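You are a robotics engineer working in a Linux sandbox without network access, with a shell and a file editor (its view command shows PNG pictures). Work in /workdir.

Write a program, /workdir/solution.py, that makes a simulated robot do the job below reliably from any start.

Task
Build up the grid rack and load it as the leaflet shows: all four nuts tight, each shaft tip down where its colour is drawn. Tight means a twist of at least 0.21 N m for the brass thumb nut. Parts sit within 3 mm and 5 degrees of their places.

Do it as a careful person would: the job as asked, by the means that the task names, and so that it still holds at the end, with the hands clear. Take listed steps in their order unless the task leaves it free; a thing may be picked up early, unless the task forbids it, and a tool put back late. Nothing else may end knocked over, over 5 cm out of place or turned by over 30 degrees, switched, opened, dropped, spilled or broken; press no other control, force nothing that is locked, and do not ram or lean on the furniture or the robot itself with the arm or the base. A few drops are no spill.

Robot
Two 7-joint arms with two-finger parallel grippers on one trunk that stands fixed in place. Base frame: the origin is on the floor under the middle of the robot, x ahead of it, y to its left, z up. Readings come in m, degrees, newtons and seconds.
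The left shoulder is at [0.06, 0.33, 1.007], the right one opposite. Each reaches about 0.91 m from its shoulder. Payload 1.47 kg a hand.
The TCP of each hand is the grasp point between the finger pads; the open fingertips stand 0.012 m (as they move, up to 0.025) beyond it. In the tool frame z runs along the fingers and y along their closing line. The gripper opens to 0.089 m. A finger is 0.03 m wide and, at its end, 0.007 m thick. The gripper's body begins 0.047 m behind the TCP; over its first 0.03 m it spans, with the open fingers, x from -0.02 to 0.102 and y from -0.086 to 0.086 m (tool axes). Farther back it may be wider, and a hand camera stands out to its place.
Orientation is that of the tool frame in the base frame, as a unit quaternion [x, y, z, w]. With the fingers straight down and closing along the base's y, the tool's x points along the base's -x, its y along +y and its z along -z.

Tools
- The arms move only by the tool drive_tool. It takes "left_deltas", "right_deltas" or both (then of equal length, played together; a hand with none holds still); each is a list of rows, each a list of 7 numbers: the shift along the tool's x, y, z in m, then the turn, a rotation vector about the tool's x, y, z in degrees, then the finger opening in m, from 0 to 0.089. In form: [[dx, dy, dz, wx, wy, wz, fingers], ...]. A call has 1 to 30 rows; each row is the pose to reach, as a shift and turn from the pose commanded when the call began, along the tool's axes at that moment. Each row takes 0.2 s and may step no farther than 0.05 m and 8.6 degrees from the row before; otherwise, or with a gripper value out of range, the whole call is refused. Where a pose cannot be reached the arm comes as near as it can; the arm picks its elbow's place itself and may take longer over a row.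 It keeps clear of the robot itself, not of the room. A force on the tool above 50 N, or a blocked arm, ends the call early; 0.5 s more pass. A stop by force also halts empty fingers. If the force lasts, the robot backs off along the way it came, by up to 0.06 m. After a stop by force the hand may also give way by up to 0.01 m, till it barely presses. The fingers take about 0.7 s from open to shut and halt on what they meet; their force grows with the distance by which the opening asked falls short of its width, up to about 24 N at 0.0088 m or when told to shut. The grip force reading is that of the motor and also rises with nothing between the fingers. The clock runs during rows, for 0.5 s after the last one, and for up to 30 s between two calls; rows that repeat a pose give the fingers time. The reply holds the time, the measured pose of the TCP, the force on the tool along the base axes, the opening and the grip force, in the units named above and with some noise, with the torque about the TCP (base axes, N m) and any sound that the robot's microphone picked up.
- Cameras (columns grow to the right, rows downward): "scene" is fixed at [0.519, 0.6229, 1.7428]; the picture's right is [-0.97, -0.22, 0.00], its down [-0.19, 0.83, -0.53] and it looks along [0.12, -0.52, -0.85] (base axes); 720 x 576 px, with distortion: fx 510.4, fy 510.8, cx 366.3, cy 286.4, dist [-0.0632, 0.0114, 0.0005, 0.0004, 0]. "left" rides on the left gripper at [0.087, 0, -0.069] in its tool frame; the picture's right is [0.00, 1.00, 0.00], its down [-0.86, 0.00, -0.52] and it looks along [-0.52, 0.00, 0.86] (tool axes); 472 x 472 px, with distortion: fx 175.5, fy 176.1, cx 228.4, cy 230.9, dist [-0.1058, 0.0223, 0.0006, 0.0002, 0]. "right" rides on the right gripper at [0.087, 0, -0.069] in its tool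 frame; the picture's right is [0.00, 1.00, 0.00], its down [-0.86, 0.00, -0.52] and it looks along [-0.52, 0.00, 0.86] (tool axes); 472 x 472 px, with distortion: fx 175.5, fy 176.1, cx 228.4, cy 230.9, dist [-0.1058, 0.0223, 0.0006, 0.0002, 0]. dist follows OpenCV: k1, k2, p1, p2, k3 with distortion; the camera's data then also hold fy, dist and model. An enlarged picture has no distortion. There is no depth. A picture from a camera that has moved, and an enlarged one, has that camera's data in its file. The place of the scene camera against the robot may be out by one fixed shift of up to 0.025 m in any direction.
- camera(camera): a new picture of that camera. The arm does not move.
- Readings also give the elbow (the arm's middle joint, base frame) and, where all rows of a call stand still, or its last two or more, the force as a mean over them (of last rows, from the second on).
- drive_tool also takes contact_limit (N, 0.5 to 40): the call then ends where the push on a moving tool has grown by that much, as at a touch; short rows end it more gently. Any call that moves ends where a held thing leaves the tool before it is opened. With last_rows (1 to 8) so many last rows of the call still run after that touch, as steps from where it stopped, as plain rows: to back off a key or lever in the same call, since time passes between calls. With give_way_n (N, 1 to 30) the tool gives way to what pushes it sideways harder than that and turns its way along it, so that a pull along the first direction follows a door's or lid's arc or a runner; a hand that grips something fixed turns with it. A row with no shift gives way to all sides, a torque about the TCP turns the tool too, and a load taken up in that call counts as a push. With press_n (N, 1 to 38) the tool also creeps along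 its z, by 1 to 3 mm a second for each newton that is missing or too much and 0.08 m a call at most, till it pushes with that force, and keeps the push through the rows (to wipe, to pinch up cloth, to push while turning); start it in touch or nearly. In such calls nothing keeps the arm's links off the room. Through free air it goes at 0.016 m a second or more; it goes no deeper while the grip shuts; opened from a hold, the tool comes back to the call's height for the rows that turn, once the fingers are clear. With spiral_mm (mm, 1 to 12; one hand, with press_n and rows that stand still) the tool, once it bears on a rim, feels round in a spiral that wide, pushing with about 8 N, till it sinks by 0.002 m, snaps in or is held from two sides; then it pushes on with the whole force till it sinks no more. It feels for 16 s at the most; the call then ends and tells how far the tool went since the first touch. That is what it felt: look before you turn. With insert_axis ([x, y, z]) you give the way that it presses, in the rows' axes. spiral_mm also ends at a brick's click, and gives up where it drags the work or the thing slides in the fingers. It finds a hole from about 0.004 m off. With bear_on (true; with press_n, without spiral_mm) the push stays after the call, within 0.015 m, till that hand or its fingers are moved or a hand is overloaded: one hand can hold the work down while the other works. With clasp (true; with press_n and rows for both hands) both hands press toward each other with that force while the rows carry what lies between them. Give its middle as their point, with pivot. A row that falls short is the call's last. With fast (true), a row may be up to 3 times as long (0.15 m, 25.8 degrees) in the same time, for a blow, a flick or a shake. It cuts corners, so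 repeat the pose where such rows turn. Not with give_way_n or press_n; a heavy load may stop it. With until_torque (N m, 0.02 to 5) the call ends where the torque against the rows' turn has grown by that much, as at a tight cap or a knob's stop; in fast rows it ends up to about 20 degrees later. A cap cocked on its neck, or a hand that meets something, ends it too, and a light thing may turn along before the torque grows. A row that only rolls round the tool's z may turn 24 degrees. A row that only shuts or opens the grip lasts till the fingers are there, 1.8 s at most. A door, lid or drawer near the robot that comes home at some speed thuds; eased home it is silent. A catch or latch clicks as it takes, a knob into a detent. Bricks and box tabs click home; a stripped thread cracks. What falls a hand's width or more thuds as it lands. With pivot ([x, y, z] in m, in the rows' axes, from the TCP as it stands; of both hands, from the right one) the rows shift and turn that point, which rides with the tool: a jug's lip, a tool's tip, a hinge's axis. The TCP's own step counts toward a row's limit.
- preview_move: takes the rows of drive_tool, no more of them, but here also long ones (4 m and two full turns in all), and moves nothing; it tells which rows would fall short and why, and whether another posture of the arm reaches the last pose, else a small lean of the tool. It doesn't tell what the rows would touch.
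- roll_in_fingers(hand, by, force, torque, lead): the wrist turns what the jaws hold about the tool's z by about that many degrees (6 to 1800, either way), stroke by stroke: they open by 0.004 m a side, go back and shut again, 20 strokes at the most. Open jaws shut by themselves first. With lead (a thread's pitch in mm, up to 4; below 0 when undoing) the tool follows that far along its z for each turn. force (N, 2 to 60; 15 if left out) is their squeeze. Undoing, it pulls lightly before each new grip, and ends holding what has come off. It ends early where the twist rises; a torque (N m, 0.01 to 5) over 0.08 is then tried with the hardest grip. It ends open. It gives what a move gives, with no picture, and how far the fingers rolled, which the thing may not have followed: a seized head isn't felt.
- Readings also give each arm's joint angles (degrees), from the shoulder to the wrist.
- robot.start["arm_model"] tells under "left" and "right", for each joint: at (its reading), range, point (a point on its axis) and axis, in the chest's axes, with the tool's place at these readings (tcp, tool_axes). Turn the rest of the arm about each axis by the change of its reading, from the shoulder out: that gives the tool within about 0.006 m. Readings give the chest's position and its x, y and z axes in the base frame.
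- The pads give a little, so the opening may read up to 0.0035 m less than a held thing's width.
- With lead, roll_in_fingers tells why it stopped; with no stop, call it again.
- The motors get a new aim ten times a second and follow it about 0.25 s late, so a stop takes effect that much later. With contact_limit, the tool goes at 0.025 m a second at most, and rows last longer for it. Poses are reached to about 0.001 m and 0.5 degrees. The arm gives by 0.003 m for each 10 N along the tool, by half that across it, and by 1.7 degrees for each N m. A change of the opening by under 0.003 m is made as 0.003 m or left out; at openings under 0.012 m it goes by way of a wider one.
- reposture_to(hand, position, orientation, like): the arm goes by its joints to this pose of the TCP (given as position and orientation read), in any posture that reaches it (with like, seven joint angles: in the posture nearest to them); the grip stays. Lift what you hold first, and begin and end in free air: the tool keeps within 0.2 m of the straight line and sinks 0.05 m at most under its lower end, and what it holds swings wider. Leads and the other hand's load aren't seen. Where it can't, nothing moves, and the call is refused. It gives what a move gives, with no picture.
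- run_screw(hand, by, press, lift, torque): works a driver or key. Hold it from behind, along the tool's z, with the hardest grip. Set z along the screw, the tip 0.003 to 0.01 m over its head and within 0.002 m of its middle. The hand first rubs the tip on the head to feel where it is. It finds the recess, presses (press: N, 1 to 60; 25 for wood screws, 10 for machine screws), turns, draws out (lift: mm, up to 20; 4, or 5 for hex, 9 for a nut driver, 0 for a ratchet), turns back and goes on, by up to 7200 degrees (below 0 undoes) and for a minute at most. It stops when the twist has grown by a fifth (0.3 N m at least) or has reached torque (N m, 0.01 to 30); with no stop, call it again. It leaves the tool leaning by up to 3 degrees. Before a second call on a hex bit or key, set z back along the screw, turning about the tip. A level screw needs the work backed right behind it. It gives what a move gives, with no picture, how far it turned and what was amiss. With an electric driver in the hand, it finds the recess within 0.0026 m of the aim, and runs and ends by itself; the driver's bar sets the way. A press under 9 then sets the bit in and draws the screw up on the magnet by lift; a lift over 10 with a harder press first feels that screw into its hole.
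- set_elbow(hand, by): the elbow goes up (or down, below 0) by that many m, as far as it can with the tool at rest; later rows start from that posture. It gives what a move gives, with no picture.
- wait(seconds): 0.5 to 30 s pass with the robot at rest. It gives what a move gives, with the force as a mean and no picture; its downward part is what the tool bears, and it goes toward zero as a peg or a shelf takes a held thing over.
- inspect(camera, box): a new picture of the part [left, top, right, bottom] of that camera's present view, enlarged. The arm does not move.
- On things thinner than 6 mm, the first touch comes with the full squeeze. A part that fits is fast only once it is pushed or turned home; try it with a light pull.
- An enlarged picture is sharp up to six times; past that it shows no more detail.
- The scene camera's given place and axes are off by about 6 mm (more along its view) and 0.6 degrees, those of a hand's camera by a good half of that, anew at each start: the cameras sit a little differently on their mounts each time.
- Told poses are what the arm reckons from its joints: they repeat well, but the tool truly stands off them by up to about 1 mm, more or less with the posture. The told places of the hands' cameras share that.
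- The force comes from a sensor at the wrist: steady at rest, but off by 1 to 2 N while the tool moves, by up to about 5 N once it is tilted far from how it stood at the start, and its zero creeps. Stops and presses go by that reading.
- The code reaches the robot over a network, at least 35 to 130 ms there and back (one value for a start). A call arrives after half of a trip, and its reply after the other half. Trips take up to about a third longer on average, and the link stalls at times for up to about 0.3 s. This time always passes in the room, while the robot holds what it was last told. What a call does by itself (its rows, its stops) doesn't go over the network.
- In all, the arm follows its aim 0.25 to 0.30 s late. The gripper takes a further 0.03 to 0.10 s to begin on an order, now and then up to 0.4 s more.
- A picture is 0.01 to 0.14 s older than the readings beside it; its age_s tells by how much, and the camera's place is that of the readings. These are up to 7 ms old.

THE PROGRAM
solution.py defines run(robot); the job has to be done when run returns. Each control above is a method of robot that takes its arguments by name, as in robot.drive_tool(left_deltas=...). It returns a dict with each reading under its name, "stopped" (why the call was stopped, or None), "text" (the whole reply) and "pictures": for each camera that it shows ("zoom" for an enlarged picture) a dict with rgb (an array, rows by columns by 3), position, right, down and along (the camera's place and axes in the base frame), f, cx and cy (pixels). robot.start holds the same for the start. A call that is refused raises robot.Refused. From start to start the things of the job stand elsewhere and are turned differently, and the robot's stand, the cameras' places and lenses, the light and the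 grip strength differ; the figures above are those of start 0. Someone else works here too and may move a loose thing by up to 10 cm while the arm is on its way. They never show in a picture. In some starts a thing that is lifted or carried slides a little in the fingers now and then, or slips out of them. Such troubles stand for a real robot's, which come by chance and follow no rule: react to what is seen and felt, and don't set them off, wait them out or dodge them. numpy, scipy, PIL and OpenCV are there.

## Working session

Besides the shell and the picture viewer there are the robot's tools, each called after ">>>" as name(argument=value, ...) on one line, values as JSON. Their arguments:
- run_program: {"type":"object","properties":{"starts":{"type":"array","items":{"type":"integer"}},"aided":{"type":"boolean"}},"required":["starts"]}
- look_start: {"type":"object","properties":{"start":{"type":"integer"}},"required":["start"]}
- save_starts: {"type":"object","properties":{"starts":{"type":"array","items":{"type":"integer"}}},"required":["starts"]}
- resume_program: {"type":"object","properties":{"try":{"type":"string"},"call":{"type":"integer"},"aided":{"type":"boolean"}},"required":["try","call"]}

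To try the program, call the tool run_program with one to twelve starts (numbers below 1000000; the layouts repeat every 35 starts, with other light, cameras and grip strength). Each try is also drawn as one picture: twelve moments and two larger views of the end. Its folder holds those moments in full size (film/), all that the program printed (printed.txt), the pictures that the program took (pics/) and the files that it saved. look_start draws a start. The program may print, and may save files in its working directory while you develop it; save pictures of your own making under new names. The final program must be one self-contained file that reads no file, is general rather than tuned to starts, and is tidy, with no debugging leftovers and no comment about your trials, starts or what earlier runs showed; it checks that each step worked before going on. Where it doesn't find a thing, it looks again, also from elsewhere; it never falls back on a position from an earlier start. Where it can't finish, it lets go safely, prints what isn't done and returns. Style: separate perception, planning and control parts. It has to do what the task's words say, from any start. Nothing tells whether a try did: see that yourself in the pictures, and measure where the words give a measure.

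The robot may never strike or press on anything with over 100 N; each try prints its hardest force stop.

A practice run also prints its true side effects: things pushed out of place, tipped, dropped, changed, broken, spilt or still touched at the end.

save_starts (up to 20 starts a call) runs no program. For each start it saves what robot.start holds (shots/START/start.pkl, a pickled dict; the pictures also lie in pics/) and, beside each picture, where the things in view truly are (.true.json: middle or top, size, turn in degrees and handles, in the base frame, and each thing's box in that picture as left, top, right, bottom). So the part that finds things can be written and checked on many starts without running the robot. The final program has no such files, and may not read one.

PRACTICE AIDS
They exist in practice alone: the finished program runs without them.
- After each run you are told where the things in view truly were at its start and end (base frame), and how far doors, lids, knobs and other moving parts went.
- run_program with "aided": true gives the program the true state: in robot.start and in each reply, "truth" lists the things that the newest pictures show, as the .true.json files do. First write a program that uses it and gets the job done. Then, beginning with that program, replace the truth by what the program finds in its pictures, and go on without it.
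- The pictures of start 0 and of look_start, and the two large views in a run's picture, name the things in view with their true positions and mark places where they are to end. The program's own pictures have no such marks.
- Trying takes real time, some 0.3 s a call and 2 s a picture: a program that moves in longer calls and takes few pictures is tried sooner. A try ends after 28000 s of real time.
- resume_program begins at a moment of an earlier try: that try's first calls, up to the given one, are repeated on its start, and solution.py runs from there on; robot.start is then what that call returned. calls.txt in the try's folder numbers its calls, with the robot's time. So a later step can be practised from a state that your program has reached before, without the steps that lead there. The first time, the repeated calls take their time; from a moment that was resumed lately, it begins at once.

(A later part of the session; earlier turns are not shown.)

```bash
cd /workdir; cat src/a_head.py; cat src/e_job.py | head -400
```

```text
"""Builds the grid rack and loads it as the leaflet shows.

The file has four parts: perception (pictures to places), planning (places to
tool poses and arm postures), control (poses to robot calls) and the job.
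Lengths are in metres, angles in degrees, forces in newtons.
"""
import contextlib
import copy
import functools
import itertools
from collections import namedtuple
from dataclasses import dataclass

import cv2
import numpy as np
from scipy.ndimage import maximum_filter1d
from scipy.optimize import least_squares
from scipy.sparse import csr_matrix
from scipy.sparse.csgraph import dijkstra
from scipy.spatial import cKDTree
from scipy.spatial.transform import Rotation

# ---------------------------------------------------------------------------
# Sizes of the parts. The rack's frame has its origin in the middle of the
# lower plate's top face, x toward the back row and y to the left.
# ---------------------------------------------------------------------------
PLATE_HALF = (0.090, 0.135)
PLATE_THICKNESS = 0.003
PLATE_STAND_HEIGHT = 0.022
CELLS = [(i * 0.0413, j * 0.0792) for i in (1, -1) for j in (-1, 0, 1)]
CORNERS = [(i * 0.074, j * 0.119) for i in (1, -1) for j in (-1, 1)]
SQUARE_HALF = 0.0143
CELL_RADIUS = 0.0223
CORNER_HOLE_RADIUS = 0.0052
NEST_HALF = (0.100, 0.165)
NEST_DEPTH = 0.037
FLANGE_HEIGHT = 0.006
TABLE_DEPTH = 0.040
TABLE_FRONT = -0.22
STUD_RADIUS = 0.004
STUD_TOP_RADIUS = 0.0032
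STUD_HEIGHT = 0.126
SPACER_RADIUS = 0.0113
SPACER_MOUTH_RADIUS = 0.0055
SPACER_BORE_RADIUS = 0.0045
SPACER_LENGTH = 0.106
SPACER_STAND_HEIGHT = 0.006
DECK_HEIGHT = SPACER_LENGTH + PLATE_THICKNESS
NUT_RADIUS = 0.014
NUT_BORE_RADIUS = 0.0049
NUT_DISC = 0.0095
NUT_BOSS_RADIUS = 0.0075
NUT_HEIGHT = 0.015
SHAFT_LENGTH = 0.180
HEAD_RADIUS = 0.022
HEAD_LENGTH = 0.049
BODY_RADIUS = 0.016
# A part's frame has its origin in the middle of its top face and z pointing out of it.
# A round stretch is given by two depths under that face and a radius.
SHAFT_CAP = (0.0, 0.0073, 0.0222)
SHAFT_WAIST = (0.010, 0.025, 0.0196)
SHAFT_BAND = (0.028, 0.039, 0.0222)
SHAFT_BODY = (0.060, 0.095, 0.0158)
SHAFT_NECK = (0.108, 0.129, 0.009)
SHAFT_TIP = (0.154, 0.180, 0.007)
# The leaflet's board leans back; its view from above is drawn to scale.
LEAFLET_SLANT = 60.0
LEAFLET_HALF = (0.152, 0.212)
LEAFLET_MIDDLE_FROM_MAP = (0.087, 0.151)
MAP_HEIGHT = 0.060
MAP_SCALE = 0.277

# The hand, in the tool frame.
FINGER_HALF_WIDTH = 0.015
FINGER_THICKNESS = 0.007
FULL_OPENING = 0.089
CAMERA_IN_TOOL = np.array([0.087, 0.0, -0.069])

SIDES = ("left", "right")
UP = np.array([0.0, 0.0, 1.0])

Pose = namedtuple("Pose", "p R")
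Kind = namedtuple("Kind", "name colour length stretches")

PLATE = Kind("grid plate", "steel", PLATE_THICKNESS, ())
SPACER = Kind("spacer", "steel", SPACER_LENGTH, ((0.0, SPACER_LENGTH, SPACER_RADIUS),))
NUT = Kind("nut", "brass", NUT_HEIGHT, ((0.0, NUT_DISC, NUT_RADIUS), (NUT_DISC, NUT_HEIGHT, NUT_BOSS_RADIUS)))
SHAFTS = {colour: Kind(f"{colour} shaft", colour, SHAFT_LENGTH,
                       ((0.0, 0.060, HEAD_RADIUS), SHAFT_BODY, (0.095, 0.154, 0.013), SHAFT_TIP))
          for colour in ("red", "blue")}


@dataclass(eq=False)
class Part:
    kind: Kind
    pose: Pose

    @property
    def middle(self):
        return at(self.pose, 0, 0, -self.kind.length / 2)

    @property
    def lean(self):
        return np.degrees(np.arccos(np.clip(self.pose.R[2, 2], -1, 1)))

    def reversed(self):
        """The same part with its other end taken for the top."""
        return Part(self.kind, pointing(at(self.pose, 0, 0, -self.kind.length), -self.pose.R[:, 2]))


class Failure(Exception):
    """A step could not be done."""


def opposite(side):
    return SIDES[1 - SIDES.index(side)]


def unit(vector):
    vector = np.asarray(vector, float)
    return vector / np.linalg.norm(vector)


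def rotation(axis, degrees):
    return Rotation.from_rotvec(unit(axis) * np.radians(degrees)).as_matrix()


def heading(vector):
    return np.degrees(np.arctan2(vector[1], vector[0]))


def level(yaw):
    """The level unit vector with this heading."""
    return np.array([np.cos(np.radians(yaw)), np.sin(np.radians(yaw)), 0.0])


def wrapped(degrees, period=360.0):
    return (degrees + period / 2) % period - period / 2


def angle_between(first, second):
    return np.degrees(Rotation.from_matrix(first.T @ second).magnitude())


def upright(position, yaw):
    return Pose(np.asarray(position, float), rotation(UP, yaw))


def pointing(position, axis):
    """The frame with this z axis and a level y axis."""
    lean = np.degrees(np.arctan2(np.hypot(axis[0], axis[1]), axis[2]))
    return Pose(np.asarray(position, float), rotation(UP, heading(axis)) @ rotation([0, 1, 0], lean))


def at(frame, x, y, z=0.0):
    """A point of a frame, in base coordinates."""
    return frame.p + frame.R @ np.array([x, y, z])


def shifted(pose, shift):
    return Pose(pose.p + shift, pose.R)


def turned(pose, centre, axis, degrees):
    turn = rotation(axis, degrees)
    return Pose(centre + turn @ (pose.p - centre), turn @ pose.R)


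def nudged(pose, change):
    """A pose after a shift and a rotation vector (radians) in its own axes."""
    return Pose(pose.p + pose.R @ change[:3], pose.R @ cv2.Rodrigues(np.array(change[3:6], float))[0])


def compose(first, second):
    return Pose(first.p + second.p @ first.R.T, first.R @ second.R)


def inverse(pose):
    return Pose(-pose.R.T @ pose.p, pose.R.T)


def stacked(poses):
    """Many poses as one, for the functions that work on many at once."""
    return Pose(np.array([pose.p for pose in poses]), np.array([pose.R for pose in poses]))


def among(many, index):
    return Pose(many.p[index], many.R[index])


def blend(start, end, share):
    turn = Rotation.from_matrix(start.R.T @ end.R).as_rotvec()
    return Pose(start.p + (end.p - start.p) * share, start.R @ Rotation.from_rotvec(turn * share).as_matrix())


def between(start, end, step, angle):
    """Poses that lead from start to end in even steps, without the start."""
    count = max(1, np.linalg.norm(end.p - start.p) / step, angle_between(start.R, end.R) / angle)
    return [blend(start, end, share) for share in np.linspace(0, 1, int(np.ceil(count)) + 1)[1:]]


def along(poses, step, angle):
    """The way through the poses in even steps, without the first pose."""
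    return [pose for a, b in zip(poses, poses[1:]) for pose in between(a, b, step, angle)]


def nearest_on(way, pose):
    """The pose on a way that lies nearest to the given one."""
    vectors = np.array([[*each.p, *0.1 * each.R.ravel()] for each in (*way, pose)])
    spans, offsets = np.diff(vectors[:-1], axis=0), vectors[-1] - vectors[:-2]
    shares = np.clip((spans * offsets).sum(1) / ((spans ** 2).sum(1) + 1e-12), 0, 1)
    k = np.linalg.norm(offsets - spans * shares[:, None], axis=1).argmin()
    return blend(way[k], way[k + 1], shares[k])


# ---------------------------------------------------------------------------
# The job
# ---------------------------------------------------------------------------
WORK_AREA = np.array([0.72, 0.0, 0.78])
# Views are given by the swing round the target and the slant from straight down.
CALIBRATION_VIEWS = [(0, 10), (45, 25), (60, 15), (0, 3), (-60, 15), (-45, 25)]
LOOKOUTS = [(0.0, 0.0, DECK_HEIGHT), *itertools.product((-0.1, 0.12), (-0.52, -0.26, 0.0, 0.26, 0.52), [0.0])]
PLATE_SLOPES = [(x, y) for y in (0, 9, -9, 20, -20) for x in (0, 9, -9, 18, -18, 27, -27, 36, -36, 45, -45)]
TRIES = 8
NUMERICAL_ERRORS = (ValueError, IndexError, np.linalg.LinAlgError, cv2.error)


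class Cell:
    """The robot at its bench: looking round, and keeping track of the things."""

    def __init__(self, robot):
        self.link = Link(robot)
        self.bench = Bench(upright(WORK_AREA, 0.0))
        self.bench.fixtures["unseen"] = [slab(self.bench.rack, (0.3, 0.7), -TABLE_DEPTH, 0.17)]
        self.hands = {side: Hand(self.link, side, self.bench) for side in SIDES}
        self.models = [hand.model for hand in self.hands.values()]
        self.eyes = {name: Eye(self.link, name, self.hands) for name in (*SIDES, "scene")}
        self.racks = {}
        self.colours = None
        self.blind_spots, self.balked = [], []
        self.seats = None

    def park(self, side):
        hand, aside = self.hands[side], 1 if side == "left" else -1
        rest = tool_at(hand.model.shoulder + [0.32, aside * 0.14, 0.11], aside * 20, 15)
        if np.linalg.norm(hand.pose.p - rest.p) > 0.02:
            hand.travel([rest])

    def use(self, side):
        """The hand of one side, with the other out of its way and the rack as this arm measures it."""
        self.park(opposite(side))
        self.bench.rack = self.racks.get(side, self.bench.rack)
        return self.hands[side]

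    def side_of(self, point):
        return "left" if point[1] > 0 else "right"

    def look(self, side, target, radius, swing=0.0, slant=5.0, distance=0.35):
        hand = self.use(side)
        hand.travel([viewpoint(hand.model, target, swing, slant, distance, self.bench)], FULL_OPENING)
        return self.eyes[side].zoom(target, radius)

    def survey(self):
        self.bench.loose = []
        self.spot_rack()
        for side in reversed(SIDES):
            self.calibrate(side)
            self.scan(side)
            if self.colours is None:
                self.read_leaflet(side)
        if self.colours is None:
            raise Failure("the leaflet could not be read")
        self.bench.enter_holders()
        del self.bench.fixtures["unseen"]

    def spot_rack(self):
        """Finds the rack roughly: with the scene camera, past the parked arms, then with the hands' cameras."""
        def views():
            yield self.eyes["scene"].view()
            for side in SIDES:
                self.park(side)
            yield self.eyes["scene"].view()
            for side in SIDES:
                yield self.look(side, WORK_AREA, 0.4, distance=0.45)

        for view in views():
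            rack = find_rack(view, WORK_AREA, (0.25, 0.45), 0.12, np.arange(-44, 45, 4))
            if rack is not None:
                self.bench.rack = rack
                self.bench.fixtures["unseen"] = [slab(rack, (0.25, 0.55), -TABLE_DEPTH, 0.13)]
                return
        raise Failure("the rack was not found")

    def calibrate(self, side):
        """Measures the rack, and how the hand's camera sits, from all round."""
        rack, views = None, []
        for swing, slant in CALIBRATION_VIEWS:
            views.append(self.look(side, self.bench.rack.p, 0.17, swing, slant))
            rack = rack or find_rack(views[-1], self.bench.rack.p, (0.05, 0.05), 0.04,
                                     heading(self.bench.rack.R[:, 0]) + np.arange(-8, 9, 4))
            self.bench.rack = rack or self.bench.rack
        mount, rack, quality = calibrate(views, self.bench.rack)
        if quality < 0.4:
            raise Failure(f"the {side} camera did not make out the rack")
        eye = self.eyes[side]
        eye.mount, eye.cast = mount, eye.cast * colour_cast(views, rack)
        self.racks[side] = self.bench.rack = rack

    def read_leaflet(self, side):
        """Reads the colours from the leaflet's view from above, and notes where its board stands."""
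        eye = self.eyes[side]
        self.look(side, self.bench.at(0.25, -0.1, 0), 0.2, slant=40, distance=0.45)
        for y, x in itertools.product((-0.15, -0.35, 0.05, 0.25, 0.45), (0.25, 0.12)):
            view = eye.zoom(self.bench.at(x, y, 0.02), 0.17)
            found = find_map(view)
            if found:
                view = eye.zoom(view.at_height(found[1], self.bench.table + MAP_HEIGHT).mean(0), 0.07)
                again = find_map(view)
                if again and again[0] == found[0]:
                    self.colours = again[0]
                    board = leaflet_frame(view, again[1], self.bench.table)
                    self.bench.fixtures["leaflet"] = [slab(board, LEAFLET_HALF, -0.01, 0.004)]
                    return

    def scan(self, side):
        """Looks over the rack and over one side of it for the parts as they are laid out."""
        bench = self.bench
        for y in (0.0, 0.32 if side == "left" else -0.32):
            middle = bench.at(-0.02, y, -0.03)
            view = self.look(side, middle, 0.27, slant=10, distance=0.4)
            bench.enter(find_nuts(view, bench.table))
            if y < 0:
                bench.enter(find_shafts(view, bench.rack.p[2]))
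            if y > 0:
                tops = np.append(middle[:2], bench.table + SPACER_STAND_HEIGHT + SPACER_LENGTH)
                bench.enter(find_spacers(view, tops, (0.27, 0.27)))
                plate = find_plate(view, np.append(middle[:2], bench.table), (0.15, 0.15), [PLATE_STAND_HEIGHT + PLATE_THICKNESS])
                bench.loose += [] if plate is None else [Part(PLATE, plate)]

    def triangulate(self, kind, centre, radius, slant):
        """The likeliest unknown round part of a kind that views from three sides show near centre, after its quality."""
        bench, side = self.bench, self.side_of(centre)

        def unexplained(view):
            return [seen for seen in sightings(view, kind, centre, radius, bench.table) if not bench.explains(seen, kind)][:6]

        views, candidates = [self.look(side, centre, radius)], []
        first = unexplained(views[0])
        if first:
            views += [self.look(side, centre, radius, swing, slant) for swing in (50, -50)]
            for sighting in itertools.chain(first, (seen for view in views[1:] for seen in unexplained(view)[:2])):
                candidates += measure(views, kind, sighting, bench.table)
                if bench.likeliest(candidates)[0] > 0.62:
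                    break
        return bench.likeliest(candidates)

    def examine(self, kind, centre):
        """A part of a kind that is not yet known, lying in any way near centre; or None."""
        if kind == PLATE:
            side = self.side_of(centre)
            self.look(side, centre, 0.18)
            plate = find_plate(self.eyes[side].view(), centre, (0.14, 0.16), np.arange(-0.03, 0.17, 0.02), PLATE_SLOPES)
            return None if plate is None else Part(PLATE, plate)
        quality, part = self.triangulate(kind, centre, 0.19, 25)
        if quality > 0.42:
            closer = self.triangulate(kind, part.middle, kind.length / 2 + 0.04, 35)
            if closer[0] > 0.5 or quality < 0.62:
                quality, part = closer
        return self.bench.settled(part) if quality > 0.5 else None

    def seek(self, kind, near):
        """Looks for a part of a kind, first where it was last and then all over the table; whether it was found."""
        bench = self.bench
        lookouts = sorted((bench.at(*spot) for spot in LOOKOUTS), key=lambda point: np.linalg.norm((point - near)[:2]))
        for centre in [np.append(near[:2], bench.rack.p[2]), *lookouts]:
            part = self.examine(kind, centre)
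            if part is not None:
                bench.loose.insert(0, part)
                return True
        return False

    def seek_lost(self):
        while self.bench.lost:
            part = self.bench.lost[-1]
            self.seek(part.kind, part.middle)
            self.bench.lost.pop()

    def stock(self, kind):
        """The loose parts of a kind, the last found first; looks for one if none is known."""
        if not any(part.kind == kind for part in self.bench.loose) and not self.seek(kind, self.bench.at(0, 0.3, 0)):
            raise Failure(f"no {kind.name} was found")
        return [part for part in self.bench.loose if part.kind == kind]

    def stud_top(self, side, corner):
        """A stud's top as the hand's camera sees it from where it is."""
        guess = self.bench.at(*corner, STUD_HEIGHT)
        top = locate(self.eyes[side].zoom(guess, 0.015), STUD_OUTLINE, guess, 0.004)
        return guess if top is None or np.linalg.norm(top - guess) > 0.004 else top

    def top_near(self, side, kind, guess, within, rise, plugged=False):
        """The middle of an upright part's top face as the hand's camera sees it from where it is, or None."""
        view = self.eyes[side].zoom(guess, kind.stretches[0][2] + within + 0.005)
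        return find_top(view, kind, guess, within, rise, plugged)


class Handler(Cell):
    """Taking loose parts up and setting them down."""

    def balks(self, pose):
        """How often the fingers have failed to get to about this pose."""
        return sum(np.linalg.norm(pose.p - other.p) < 0.015 and angle_between(pose.R, other.R) < 15 for other in self.balked)

    def workable(self, part, grips, onward):
        """One of the first grips that an arm can easily go on from, and its way; onward gives the poses to follow."""
        solids, best, least, rank = self.bench.solids(part), (None, None), 50.0, 0
        for grip in grips[:100]:
            hand = self.hands[grip.side]
            way = [grip.approach, grip.pose, grip.approach, *onward(grip)]
            strain = rank + 15 * self.balks(grip.pose) + hand.model.best_posture(way, solids, hand.joints)[1]
            if strain < least:
                best, least = (grip, way), strain
            rank += np.isfinite(strain)
            if least < rank + 7:
                break
        return best

    def close_look(self, side, part):
        """The part as the hand's camera sees it from where it is. It counts as lost till it is in the fingers.

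        A part that was missed here before, and then found in the same place, is only hidden from this side."""
        eye = self.eyes[side]
        seen = refit(eye.view() if part.kind == PLATE else eye.zoom(part.middle, part.kind.length / 2 + 0.025), part)
        self.bench.lose(part)
        if seen is None and all(np.linalg.norm(part.middle - spot) > 0.005 for spot in self.blind_spots):
            self.blind_spots.append(part.middle)
            raise Failure(f"the {part.kind.name} was not where it had been")
        return seen or part

    def grasp(self, part, grip, way):
        """Shuts a hand on a part; gives the hand."""
        hand = self.use(grip.side)
        self.balked.append(grip.pose)
        hand.travel(way, grip.opening)
        seen = self.close_look(grip.side, part)
        change = compose(seen.pose, inverse(part.pose))
        approach, pose = compose(change, grip.approach), compose(change, grip.pose)
        hand.settle(approach, 0.001)
        if hand.feel_to(pose, 4.0, 0.005) > 0.004 or not hand.shut_on(grip.width):
            hand.fingers(grip.opening)
            hand.float_to(approach, step=0.01)
            raise Failure(f"the fingers missed the {part.kind.name}")
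        self.balked.pop()
        self.bench.lost.remove(part)
        hand.hold(part.kind, compose(pose, grip.held))
        return hand

    def pick(self, part, grip, way):
        """Takes a part up and lifts it off what it lies on; gives the hand."""
        hand = self.grasp(part, grip, way)
        axis = hand.load.pose.R[:, 2]
        upright_rod = part.kind not in (NUT, PLATE) and axis[2] > 0.6
        hand.glide(shifted(hand.aim, axis * 0.042 if upright_rod else UP * (0.008 if part.kind == NUT else 0.03)), step=0.008)
        return hand

    def fetch(self, part, choice, onward, sides=SIDES):
        """Picks a part up by one of these holds; where none will do, moves it to a better place instead."""
        models = [self.hands[side].model for side in sides]
        grip, way = self.workable(part, free_grips(models, part, choice, self.bench) if choice else [], onward)
        if grip is None:
            self.rearrange(part)
            raise Failure(f"the {part.kind.name} had to be moved first")
        return self.pick(part, grip, way)

    def rearrange(self, part):
        """Moves a part to the front of the rack, turned as near as can be to the way it is wanted."""
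        pairs = transfers(self.models, part, self.bench)
        downs = {id(grip): down for grip, down in pairs}
        grip, way = self.workable(part, [grip for grip, _ in pairs], lambda grip: [shifted(downs[id(grip)], UP * 0.1), downs[id(grip)]])
        if grip is not None:
            self.put_down(self.pick(part, grip, way), downs[id(grip)], grip.opening)
        else:
            self.drag(part)

    def restore_plate(self, plate):
        """Lifts the grid plate back onto its stand, or slides it there where only outer holes have room."""
        model, stand = self.hands["left"].model, self.bench.plate_stand
        options = [] if stand is None else shifting_grips(model, plate, self.bench)
        grip, way = self.workable(plate, options, lambda grip: [compose(stand, inverse(grip.held))])
        if grip is None:
            raise Failure("there is no room to take the grid plate")
        if np.linalg.norm(grip.held.p) < 0.04:
            self.unload(self.pick(plate, grip, way))
        else:
            hand = self.grasp(plate, grip, way)
            hand.move(shifted(way[-1], UP * 0.002), step=0.005, angle=2.0, contact_limit=20.0)
            hand.let_go(PLATE_OPENING, UP * 0.05)

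    def put_down(self, hand, down, opening):
        hand.carry(shifted(down, UP * 0.015), down)
        hand.feel_to(shifted(down, -UP * 0.004), 3.0, 0.002)
        hand.let_go(opening, UP * 0.05)
        self.seek_lost()

    def bearable(self, drag):
        hand = self.hands[drag.side]
        return hand.model.best_posture([drag.pose, shifted(drag.pose, drag.shift)], self.bench.solids(), hand.joints)[1] < 50

    def drag(self, part):
        """Shifts a part with a fingertip toward where there is room to take it."""
        options = sorted(drags(self.models, part, self.bench), key=lambda drag: self.balks(drag.pose))
        drag = next(filter(self.bearable, options), None)
        if drag is None:
            raise Failure(f"there is no room to take or to shift the {part.kind.name}")
        self.balked.append(drag.pose)
        seen = refit(self.look(drag.side, part.middle, part.kind.length / 2 + 0.025, distance=0.2), part) or part
        hand, start = self.hands[drag.side], shifted(drag.pose, seen.middle - part.middle)
        hand.travel([shifted(start, UP * 0.03), start, shifted(start, drag.shift)], drag.opening)
        self.bench.lose(part)
        hand.settle(shifted(start, UP * 0.014), 0.0005)
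        if drag.hooked:
            hand.feel_to(shifted(start, -UP * 0.003), 3.0, 0.001)
            hand.wipe(drag.shift, 5.0)
        elif hand.feel_to(start, 3.0, 0.001) < 0.003:
            hand.feel_to(shifted(start, drag.shift), 8.0, 0.003)
        hand.float_to(within_reach(hand.model, shifted(hand.pose, UP * 0.03)), step=0.01, contact_limit=12.0)
        self.seek_lost()

    def measure_held(self, hand):
        """Finds the round part in a hand; whether it lies there about as it was thought to."""
        eye, kind = self.eyes[hand.side], hand.held.kind

        def end_on(part):
            if unit(at(hand.pose, *CAMERA_IN_TOOL) - part.pose.p)[2] < 0.8 or part.lean > 15:
                return None
            return find_end_on(eye.zoom(part.pose.p, kind.stretches[0][2] + 0.012), part)

        seen = None if kind.colour in SHAFTS else end_on(hand.load)
        if seen is None:
            swung_part = self.from_the_side(hand) if kind != NUT and np.linalg.norm(hand.held.pose.p) < 0.04 else None
            guess = swung_part or hand.load
            seen = end_on(guess) if kind.colour in SHAFTS else None
            seen = seen or find_held(eye.zoom((guess.pose.p + hand.pose.p) / 2, 0.06), guess, hand.pose, 0 if swung_part else 45)
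        if seen is None:
            raise Failure(f"the {kind.name} is not seen in the hand")
        thought = hand.load.pose
        hand.hold(kind, seen.pose)
        return np.linalg.norm(seen.pose.p - thought.p) < 0.006 and np.linalg.norm(seen.pose.R[:, 2] - thought.R[:, 2]) < 0.05

    def from_the_side(self, hand):
        """The part that hangs in a hand, swung as the other hand's camera sees it; or None."""
        other = self.hands[opposite(hand.side)]
        post = side_post(other.model, self.bench)
        if np.linalg.norm(other.pose.p - post.p) > 0.02:
            other.travel([post])
        return find_swung(self.eyes[other.side].zoom(hand.load.middle, 0.6 * hand.held.kind.length + 0.01), hand.load, hand.pose)

    def present(self, hand, stations):
        """Brings the load to the first of the stations that suit the way it lies in the fingers when it gets there."""
        for _ in range(3):
            way = stations(hand.held.pose)
            if room(hand.model, stacked(way), hand.opening, self.bench).min() < 0 and self.unload(hand):
                raise Failure("a part had slid too far in the fingers")
            hand.carry(*way)
            if self.measure_held(hand):
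                return
        raise Failure(f"the {hand.held.kind.name} keeps sliding in the fingers")

    def unload(self, hand):
        """Sets what a hand holds down, the grid plate on its stand; whether there was a place for it."""
        if hand.held.kind == PLATE:
            stand, opening = self.bench.plate_stand, PLATE_OPENING
            down = stand and compose(stand, inverse(hand.held.pose))
        else:
            opening = min(FULL_OPENING, hand.opening + 0.016)
            down, _ = set_down(hand.model, hand.load, hand.held.pose, opening, self.bench)
        if down is not None:
            self.put_down(hand, down, opening)
        return down is not None

    def persist(self, step, *arguments):
        """Repeats a step till it succeeds. A part that it fails with twice in the hand is set down and taken anew."""
        stuck = 0
        for tries_left in reversed(range(TRIES)):
            try:
                for hand in self.hands.values():
                    if hand.held and stuck > 1:
                        self.unload(hand)
                return step(*arguments)
            except (Failure, *NUMERICAL_ERRORS) as error:
                if not tries_left:
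                    raise Failure(error) from error
                stuck = stuck + 1 if self.holder() else 0
                self.back_off()
        return None

    def stand_clear(self):
        """Sets down what the hands hold and takes them away from the bench."""
        for _ in range(3):
            with contextlib.suppress(Failure):
                for hand in self.hands.values():
                    if hand.held and not self.unload(hand):
                        hand.feel_to(shifted(hand.pose, -UP * 0.25))
                        hand.let_go(FULL_OPENING, UP * 0.05)
                for side in SIDES:
                    self.park(side)
                return

    def holder(self):
        return next((hand for hand in self.hands.values() if hand.held), None)

    def back_off(self):
        """Lifts the empty hands away from whatever lies near their fingers."""
        for hand in self.hands.values():
            if not hand.held and hand.pose.p[2] < self.bench.table + 0.25:
                hand.rise_to(hand.pose.p[2] + 0.06, step=0.015)
```

```bash
cd /workdir; sed -n 400,730p src/e_job.py
```

```text
                hand.rise_to(hand.pose.p[2] + 0.06, step=0.015)


class Job(Handler):
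    """The leaflet's steps. A place is the middle of a built-in part's top face, in the rack's frame."""

    def install(self, kind, place, fit):
        """Fits a part of a kind, unless one has got to the place by itself, and checks that it sits there."""
        if not self.holder():
            if self.arrived(kind, place):
                return
            self.seek_lost()
            if self.arrived(kind, place):
                return
        fit(kind, place)
        if not self.arrived(kind, place):
            raise Failure(f"the {kind.name} does not sit in its place")

    def arrived(self, kind, place):
        """Whether a part that was let go or lost near a place sits there; it then counts as built in."""
        bench, goal = self.bench, self.bench.at(*place)
        for parts in (bench.lost, bench.loose):
            for part in parts:
                if part.kind == kind and np.linalg.norm((part.pose.p - goal)[:2]) < 0.04 and part.pose.p[2] > goal[2] - 0.02:
                    pose = self.deck_pose(goal) if kind == PLATE else self.seated_pose(kind, place)
                    if pose is not None:
                        parts.remove(part)
                        bench.built.append(Part(kind, pose))
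                        return True
        return False

    def seated_pose(self, kind, place):
        """The frame of the round part at a place, or None; a nut may still stand high on its thread."""
        side = min(SIDES, key=lambda side: np.linalg.norm(self.hands[side].pose.p - self.bench.at(*place)))
        hand, goal = self.use(side), self.bench.at(*place)
        if np.linalg.norm((hand.pose.p - goal)[:2]) > 0.03 or not 0.01 < hand.pose.p[2] - goal[2] < 0.07:
            hand.travel([tool_at(goal + UP * 0.05, hand.model.bearing(goal), 50)], HEAD_OPENING)
        play = 0.006 if kind == NUT else 0.0
        top = self.top_near(side, kind, goal + UP * play, 0.006, 0.012, plugged=True)
        if top is None or np.linalg.norm((top - goal)[:2]) > 0.005 or abs(top[2] - goal[2] - play) > 0.007 + play:
            return None
        return upright(top, 0.0)

    def deck_pose(self, goal):
        """The frame of the grid plate if it lies on the spacers, else None."""
        hand, deck = self.use("left"), Pose(goal, self.bench.rack.R)
        hand.travel([tool_at(goal + UP * (HEAD_LENGTH + 0.03), hand.model.bearing(goal), 50)], HEAD_OPENING)
        found = fit_plate(self.eyes["left"].zoom(goal, 0.17), [deck])
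        if found is None or np.linalg.norm(found.p - goal) > 0.007 or angle_between(found.R, deck.R) > 2.5:
            return None
        return upright(np.append(found.p[:2], goal[2]), heading(found.R[:, 0]))

    def free_nuts(self):
        """Moves the nuts that the finished rack would shut in."""
        for _ in range(TRIES):
            self.seek_lost()
            finished = self.bench.finished()
            shut_in = [nut for nut in self.bench.loose if nut.kind == NUT and nut.pose.p[0] > finished.rack.p[0]
                       and grip_space(self.models, nut, finished) < 0.004]
            if not shut_in:
                return
            self.rearrange(shut_in[0])

    def slip_on(self, hand, place, step, depth, limit):
        """Feels the held part's bore onto the stud at a place; gives the tool's pose right over the stud."""
        yaw = facing(hand.pose)
        over = standing(hand.held.pose, self.stud_top(hand.side, place[:2]) + UP * (hand.held.kind.length + 0.005), yaw)
        hand.glide(shifted(over, UP * 0.008), step=0.012)
        return hand.feel_in(over, search_pattern(yaw, step, 2)[:13], depth, 0.004, limit)

    def fit_spacer(self, kind, place):
        def stations(model, held):
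            return stud_stations(model, held, self.bench.at(*place[:2], STUD_HEIGHT), SPACER_LENGTH, STUD_HEIGHT + 0.004)

        hand = self.holder()
        if hand is None:
            spacer = min(self.stock(SPACER), key=lambda part: (self.on_peg(part), part.pose.p[1]))
            hand = self.fetch(spacer, SPACER_HOLDS, lambda grip: stations(self.hands[grip.side].model, grip.held))
        self.present(hand, functools.partial(stations, hand.model))
        over = self.slip_on(hand, place, 0.002, 0.014, 4.0)
        seat = shifted(over, -UP * (STUD_HEIGHT + 0.005))
        if not any(hand.feel_to(seat, limit, 0.005) < 0.01 for limit in (7.0, 12.0)):
            hand.float_to(over, shifted(over, UP * 0.012), step=0.01)
            raise Failure("the spacer did not slide down the stud")
        hand.let_go(SPACER_OPENING, UP * 0.06)

    def on_peg(self, spacer):
        return spacer.lean < 1 and abs(spacer.pose.p[2] - self.bench.table - SPACER_STAND_HEIGHT - SPACER_LENGTH) < 0.002

    def fit_plate(self, kind, place):
        bench = self.bench
        hand = self.use("left")

        def stations(held):
            over = plate_over_studs(bench.rack, plate_pitch(hand.model, held, bench.rack))
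            return [compose(plate, inverse(held)) for plate in (shifted(over, bench.rack.R @ (-0.02, 0.05, 0.022)), over)]

        if hand.held is None:
            plate = self.stock(PLATE)[0]
            grip = fitting_grip(hand.model, plate, bench)
            if grip is None:
                self.restore_plate(plate)
                raise Failure("the grid plate had to be moved first")
            self.pick(plate, grip, [grip.approach, grip.pose, shifted(grip.pose, UP * 0.17), *stations(grip.held)])
        self.measure_held_plate(hand)
        hand.carry(*stations(hand.held.pose))
        shift = np.mean([self.stud_top("left", corner) - bench.at(*corner, STUD_HEIGHT) for corner in CORNERS if corner[1] < 0], axis=0)
        self.measure_held_plate(hand)
        hand.glide(shifted(stations(hand.held.pose)[1], shift + UP * 0.004), step=0.012)
        self.measure_held_plate(hand)
        pitch = plate_pitch(hand.model, hand.held.pose, bench.rack)
        over = hand.feel_in(shifted(stations(hand.held.pose)[1], shift), search_pattern(0.0, 0.0015, 2), 0.013 + pitch * 0.0026, 0.003, 4.0)
        seat = Pose(np.append(compose(over, hand.held.pose).p[:2], bench.at(*place)[2] - 0.002), bench.rack.R)
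        hand.move(compose(seat, inverse(hand.held.pose)), step=0.002, angle=1.0, contact_limit=8.0)
        hand.let_go(PLATE_OPENING, -hand.pose.R[:, 2] * 0.05)

    def measure_held_plate(self, hand):
        """Finds the grid plate in a hand, where it may have swung about the closing line."""
        load, tool = hand.load.pose, hand.pose
        swings = sorted(range(-42, 43, 7), key=abs)
        plate = fit_plate(self.eyes[hand.side].view(), [turned(load, load.p, tool.R[:, 1], swing) for swing in swings])
        if plate is None:
            raise Failure("the grid plate is not seen in the hand")
        hand.hold(PLATE, plate)

    def start_nut(self, kind, place):
        def stations(model, held):
            return stud_stations(model, held, self.bench.at(*place[:2], STUD_HEIGHT), NUT_HEIGHT, 0.012)

        hand = self.holder()
        if hand is None:
            nut = min(self.stock(NUT), key=lambda nut: (nut.lean < 15 and grip_space(self.models, nut, self.bench) < 0.004,
                                                        -nut.pose.p[1] * np.sign(place[1])))
            hand = self.fetch(nut, NUT_HOLDS if nut.lean < 15 else None, lambda grip: stations(self.hands[grip.side].model, grip.held))
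        self.present(hand, functools.partial(stations, hand.model))
        self.slip_on(hand, place, 0.0012, 0.013, 3.0)
        hand.let_go(NUT_OPENING, UP * 0.035)

    def tighten(self, place):
        """Turns the nut at a place till, three strokes running, the twist is more than it has to be or the pads slip."""
        side = "left" if place[1] > 0 else "right"
        hand, bench = self.use(side), self.bench
        foot = bench.at(*place[:2], DECK_HEIGHT + NUT_PAD_HEIGHT)
        axes = turning_axes(hand.model, foot, bench)
        if axes is None:
            raise Failure("a nut is out of reach")
        yaw, tilt, half = axes

        def pose(swing, rise=0.0):
            return tool_at(foot + UP * rise, yaw + swing, tilt, nut_pads(tilt))

        def sweep(start, end, opening):
            return [(pose(swing), opening) for swing in np.linspace(start, end, int(abs(end - start) / 8) + 2)[1:]]

        hand.travel([pose(0, 0.035), *(pose(swing) for swing in np.linspace(-half, half, 7))], NUT_OPENING)
        foot = np.append(self.stud_top(side, place[:2])[:2], foot[2])
        hand.settle(pose(0, 0.035), 0.001)
        if hand.feel_to(pose(0), 4.0) > 0.0025:
            raise Failure("the fingers did not get down beside the nut")
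        hand.drive(sweep(0.0, -half, NUT_OPENING) + [(pose(-half), NUT_OPENING)] * 3)
        idle = hand.reading("ft_torque")[2]
        now, hits, total = -half, 0, 0.0
        while hits < 3 and total < 9 * 360:
            hand.drive([(hand.aim, NUT_OPENING), *sweep(now, half, NUT_OPENING), (pose(half), 0.0)])
            twist = float(np.clip(0.0095 * hand.reading("grasp_force"), 0.22, 0.3))
            stopped = hand.drive(sweep(half, -half, 0.0), until_torque=twist)
            now = wrapped(heading(hand.aim.R[:, 0]) - yaw)
            total += half - now
            firm = (not hits or half - now < 45) if stopped else hand.reading("ft_torque")[2] - idle > 0.12
            hits = hits + 1 if firm else 0
        hand.drive([(hand.aim, NUT_OPENING), *sweep(now, 0.0, NUT_OPENING)])
        hand.glide(pose(0, 0.035))
        top = self.top_near(side, NUT, bench.at(*place), 0.004, 0.012, plugged=True)
        if hits < 3 or top is None or top[2] > bench.at(*place)[2] + 0.004:
            raise Failure("the nut is not tight on the grid plate")

    def top_from_above(self, kind, guess):
        """An upright part's top as the left camera sees it, always from the same place relative to it; or None."""
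        hand = self.use("left")
        grip = standing(head_hold(hand.model, guess), guess, hand.model.bearing(guess))
        view = within_reach(hand.model, shifted(grip, UP * 0.045))
        if np.linalg.norm(hand.pose.p - view.p) > 0.004:
            hand.travel([view], HEAD_OPENING)
        return self.top_near("left", kind, guess, 0.008, 0.008, plugged=True)

    def gauge(self):
        """Finds where the shafts' caps are to be from the four nuts, so that the camera's own errors cancel."""
        self.use("left")
        offsets = []
        for corner in CORNERS:
            guess = self.bench.at(*corner, DECK_HEIGHT + NUT_HEIGHT)
            top = self.top_from_above(NUT, guess)
            if top is None or np.linalg.norm((top - guess)[:2]) > 0.006:
                raise Failure("a nut is not seen on its stud")
            offsets.append((top - guess) * [1, 1, 0])
        slopes = np.linalg.lstsq(np.insert(CORNERS, 2, 1, axis=1), np.array(offsets), rcond=None)[0]
        self.seats = {cell: self.bench.at(*cell, DECK_HEIGHT + HEAD_LENGTH) + [*cell, 1] @ slopes for cell in CELLS}

    def load_shaft(self, kind, place):
        """The right hand takes a lying shaft by its body and stands it up; the left takes it by its head."""
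        left, right = self.hands["left"], self.hands["right"]
        seat = self.seats[place[:2]]
        wanted = head_hold(left.model, seat)

        def stations(held):
            seated = standing(held, seat, left.model.bearing(seat))
            return [shifted(seated, UP * (SHAFT_LENGTH - HEAD_LENGTH + 0.012)), seated]

        if self.holder() is None:
            shaft = min(self.stock(kind), key=lambda part: (self.in_tray(part), -part.pose.p[1]))
            if shaft.lean < 30:
                self.fetch(shaft, HEAD_HOLDS, lambda grip: stations(grip.held), ["left"])
            else:
                self.fetch(shaft, BODY_HOLDS, lambda grip: [shifted(grip.pose, UP * 0.1), handover(
                    right.model, left.model, grip.held, wanted, self.bench.without(shaft))], ["right"])
        if right.held:
            self.pass_shaft(wanted, stations(wanted))
        right.travel([side_post(right.model, self.bench)])
        self.bench.rack = self.racks["left"]
        self.present(left, stations)
        self.centre_shaft(kind, seat, self.insert_shaft(*stations(left.held.pose)))

    def in_tray(self, shaft):
        return abs(shaft.lean - 90) < 1 and abs(shaft.pose.p[2] - self.bench.rack.p[2]) < 0.002

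    def pass_shaft(self, wanted, onward):
        left, right, bench = self.hands["left"], self.hands["right"], self.bench
        kind = right.held.kind
        self.present(right, lambda held: [handover(right.model, left.model, held, wanted, bench)])
        right.settle(standing(right.held.pose, right.load.pose.p, facing(right.pose)), 0.001)
        taken = standing(wanted, right.load.pose.p, facing(right.pose) - HANDOVER_ANGLE)
        bench.rack = self.racks["left"]
        bench.fixtures["giver"] = [*part_solids(right.load), slab(right.pose, (0.11, 0.07), -0.3, -0.04)]
        try:
            left.travel([shifted(taken, UP * 0.05), taken, *onward], HEAD_OPENING)
        finally:
            del bench.fixtures["giver"]
        cap = right.load.pose.p
        for rise, within in ((0.025, 0.02), (0.0, 0.008), (0.0, 0.008)):
            cap = self.top_near("left", kind, cap, within, within)
            if cap is None:
                raise Failure("the shaft's cap is not seen")
            goal = shifted(taken, cap - compose(taken, wanted).p + UP * rise)
            if np.linalg.norm(left.pose.p - goal.p) > 0.0015 and left.feel_to(goal, step=0.005) > 0.004:
                left.float_to(shifted(goal, UP * 0.05), step=0.01)
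                raise Failure("the fingers did not get down beside the shaft's head")
        if not left.shut_on(2 * HEAD_RADIUS):
            left.fingers(HEAD_OPENING)
            raise Failure("the fingers missed the shaft's head")
        right.held = None
        left.hold(kind, upright(cap, 0.0))
        right.fingers(0.06)
        right.glide(withdrawn(right.pose, 0.12))

    def insert_shaft(self, over, seated):
        """Lowers the shaft into its cell, tip, hexagon and shoulder in turn; gives the pose in which it was let go."""
        hand, yaw = self.hands["left"], facing(over)
        try:
            hand.feel_in(over, [level(yaw) * far for far in (0.0, 0.008, -0.008, 0.016, -0.016)], 0.066, 0.005, 4.0)
            hand.float_to(shifted(over, -UP * 0.066), step=0.005)
            near = shifted(seated, UP * 0.02)
            if hand.feel_to(near, step=0.005) > 0.003:
                raise Failure("the shaft's body caught in its cell")
            hand.feel_in(near, search_pattern(yaw, 0.002, 2)[:11], 0.023, 0.008, 5.0)
        except Failure:
            if hand.held:
                hand.float_to(Pose(np.append(hand.aim.p[:2], over.p[2]), hand.aim.R), step=0.01)
            raise
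        release = hand.pose
        hand.let_go(HEAD_OPENING, UP * 0.045)
        return release

    def centre_shaft(self, kind, seat, release):
        """Shifts a shaft that hangs in its cell to the cell's middle, taking it again where it was let go."""
        hand = self.hands["left"]
        for _ in range(4):
            cap = self.top_from_above(kind, seat)
            if cap is None or abs(cap[2] - seat[2]) > 0.006 or np.linalg.norm((cap - seat)[:2]) < 0.0012:
                return
            hand.glide(shifted(release, UP * 0.035), step=0.015)
            if hand.feel_to(release, step=0.005) < 0.003 and hand.shut_on(2 * HEAD_RADIUS):
                forward = level(facing(release))
                release = shifted(release, (seat - cap) * [1, 1, 0] + forward * (forward @ (hand.pose.p - release.p)))
                hand.float_to(shifted(hand.pose, UP * 0.003))
                hand.settle(shifted(release, UP * 0.002), 0.0005)
                hand.move(release, rest=1)
                release = Pose(np.append(hand.pose.p[:2], release.p[2]), release.R)
            hand.fingers(HEAD_OPENING)
            hand.float_to(shifted(release, UP * 0.045), step=0.015)

    def load_cell(self, index):
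        self.install(SHAFTS[self.colours[index]], (*CELLS[index], DECK_HEIGHT + HEAD_LENGTH), self.load_shaft)

    def review(self):
        """Looks once more at each shaft's cap on the finished rack."""
        self.look("left", self.bench.at(0, 0, DECK_HEIGHT + HEAD_LENGTH), 0.15, distance=0.22)
        for colour, seat in zip(self.colours, self.seats.values()):
            cap = self.top_near("left", SHAFTS[colour], seat, 0.008, 0.0)
            if cap is None or np.linalg.norm(cap - seat) > 0.007:
                raise Failure(f"a {colour} shaft is no longer seen in its place")

    def steps(self):
        """The leaflet's steps in their order, each as what it does, a method and its arguments."""
        yield "find the parts and read the leaflet", self.survey, ()
        yield "move the nuts out from behind the rack", self.free_nuts, ()
        for number, corner in enumerate(CORNERS, 1):
            yield f"fit spacer {number}", self.install, (SPACER, (*corner, SPACER_LENGTH), self.fit_spacer)
        yield "fit the grid plate", self.install, (PLATE, (0, 0, DECK_HEIGHT), self.fit_plate)
        for number, corner in enumerate(CORNERS, 1):
            place = (*corner, DECK_HEIGHT + NUT_HEIGHT)
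            yield f"start nut {number}", self.install, (NUT, place, self.start_nut)
            yield f"tighten nut {number}", self.tighten, (place,)
        yield "measure the rack by its nuts", self.gauge, ()
        for index in range(len(CELLS)):
            yield f"load shaft {index + 1}", self.load_cell, (index,)
        yield "check the finished rack", self.review, ()

    def work(self):
        steps = self.steps()
        for name, step, arguments in steps:
            try:
                self.persist(step, *arguments)
            except Failure as failure:
                print(f"Stopped, as {failure}. Not done:", ", ".join([name, *(later[0] for later in steps)]))
        self.stand_clear()


def run(robot):
    Job(robot).work()
```

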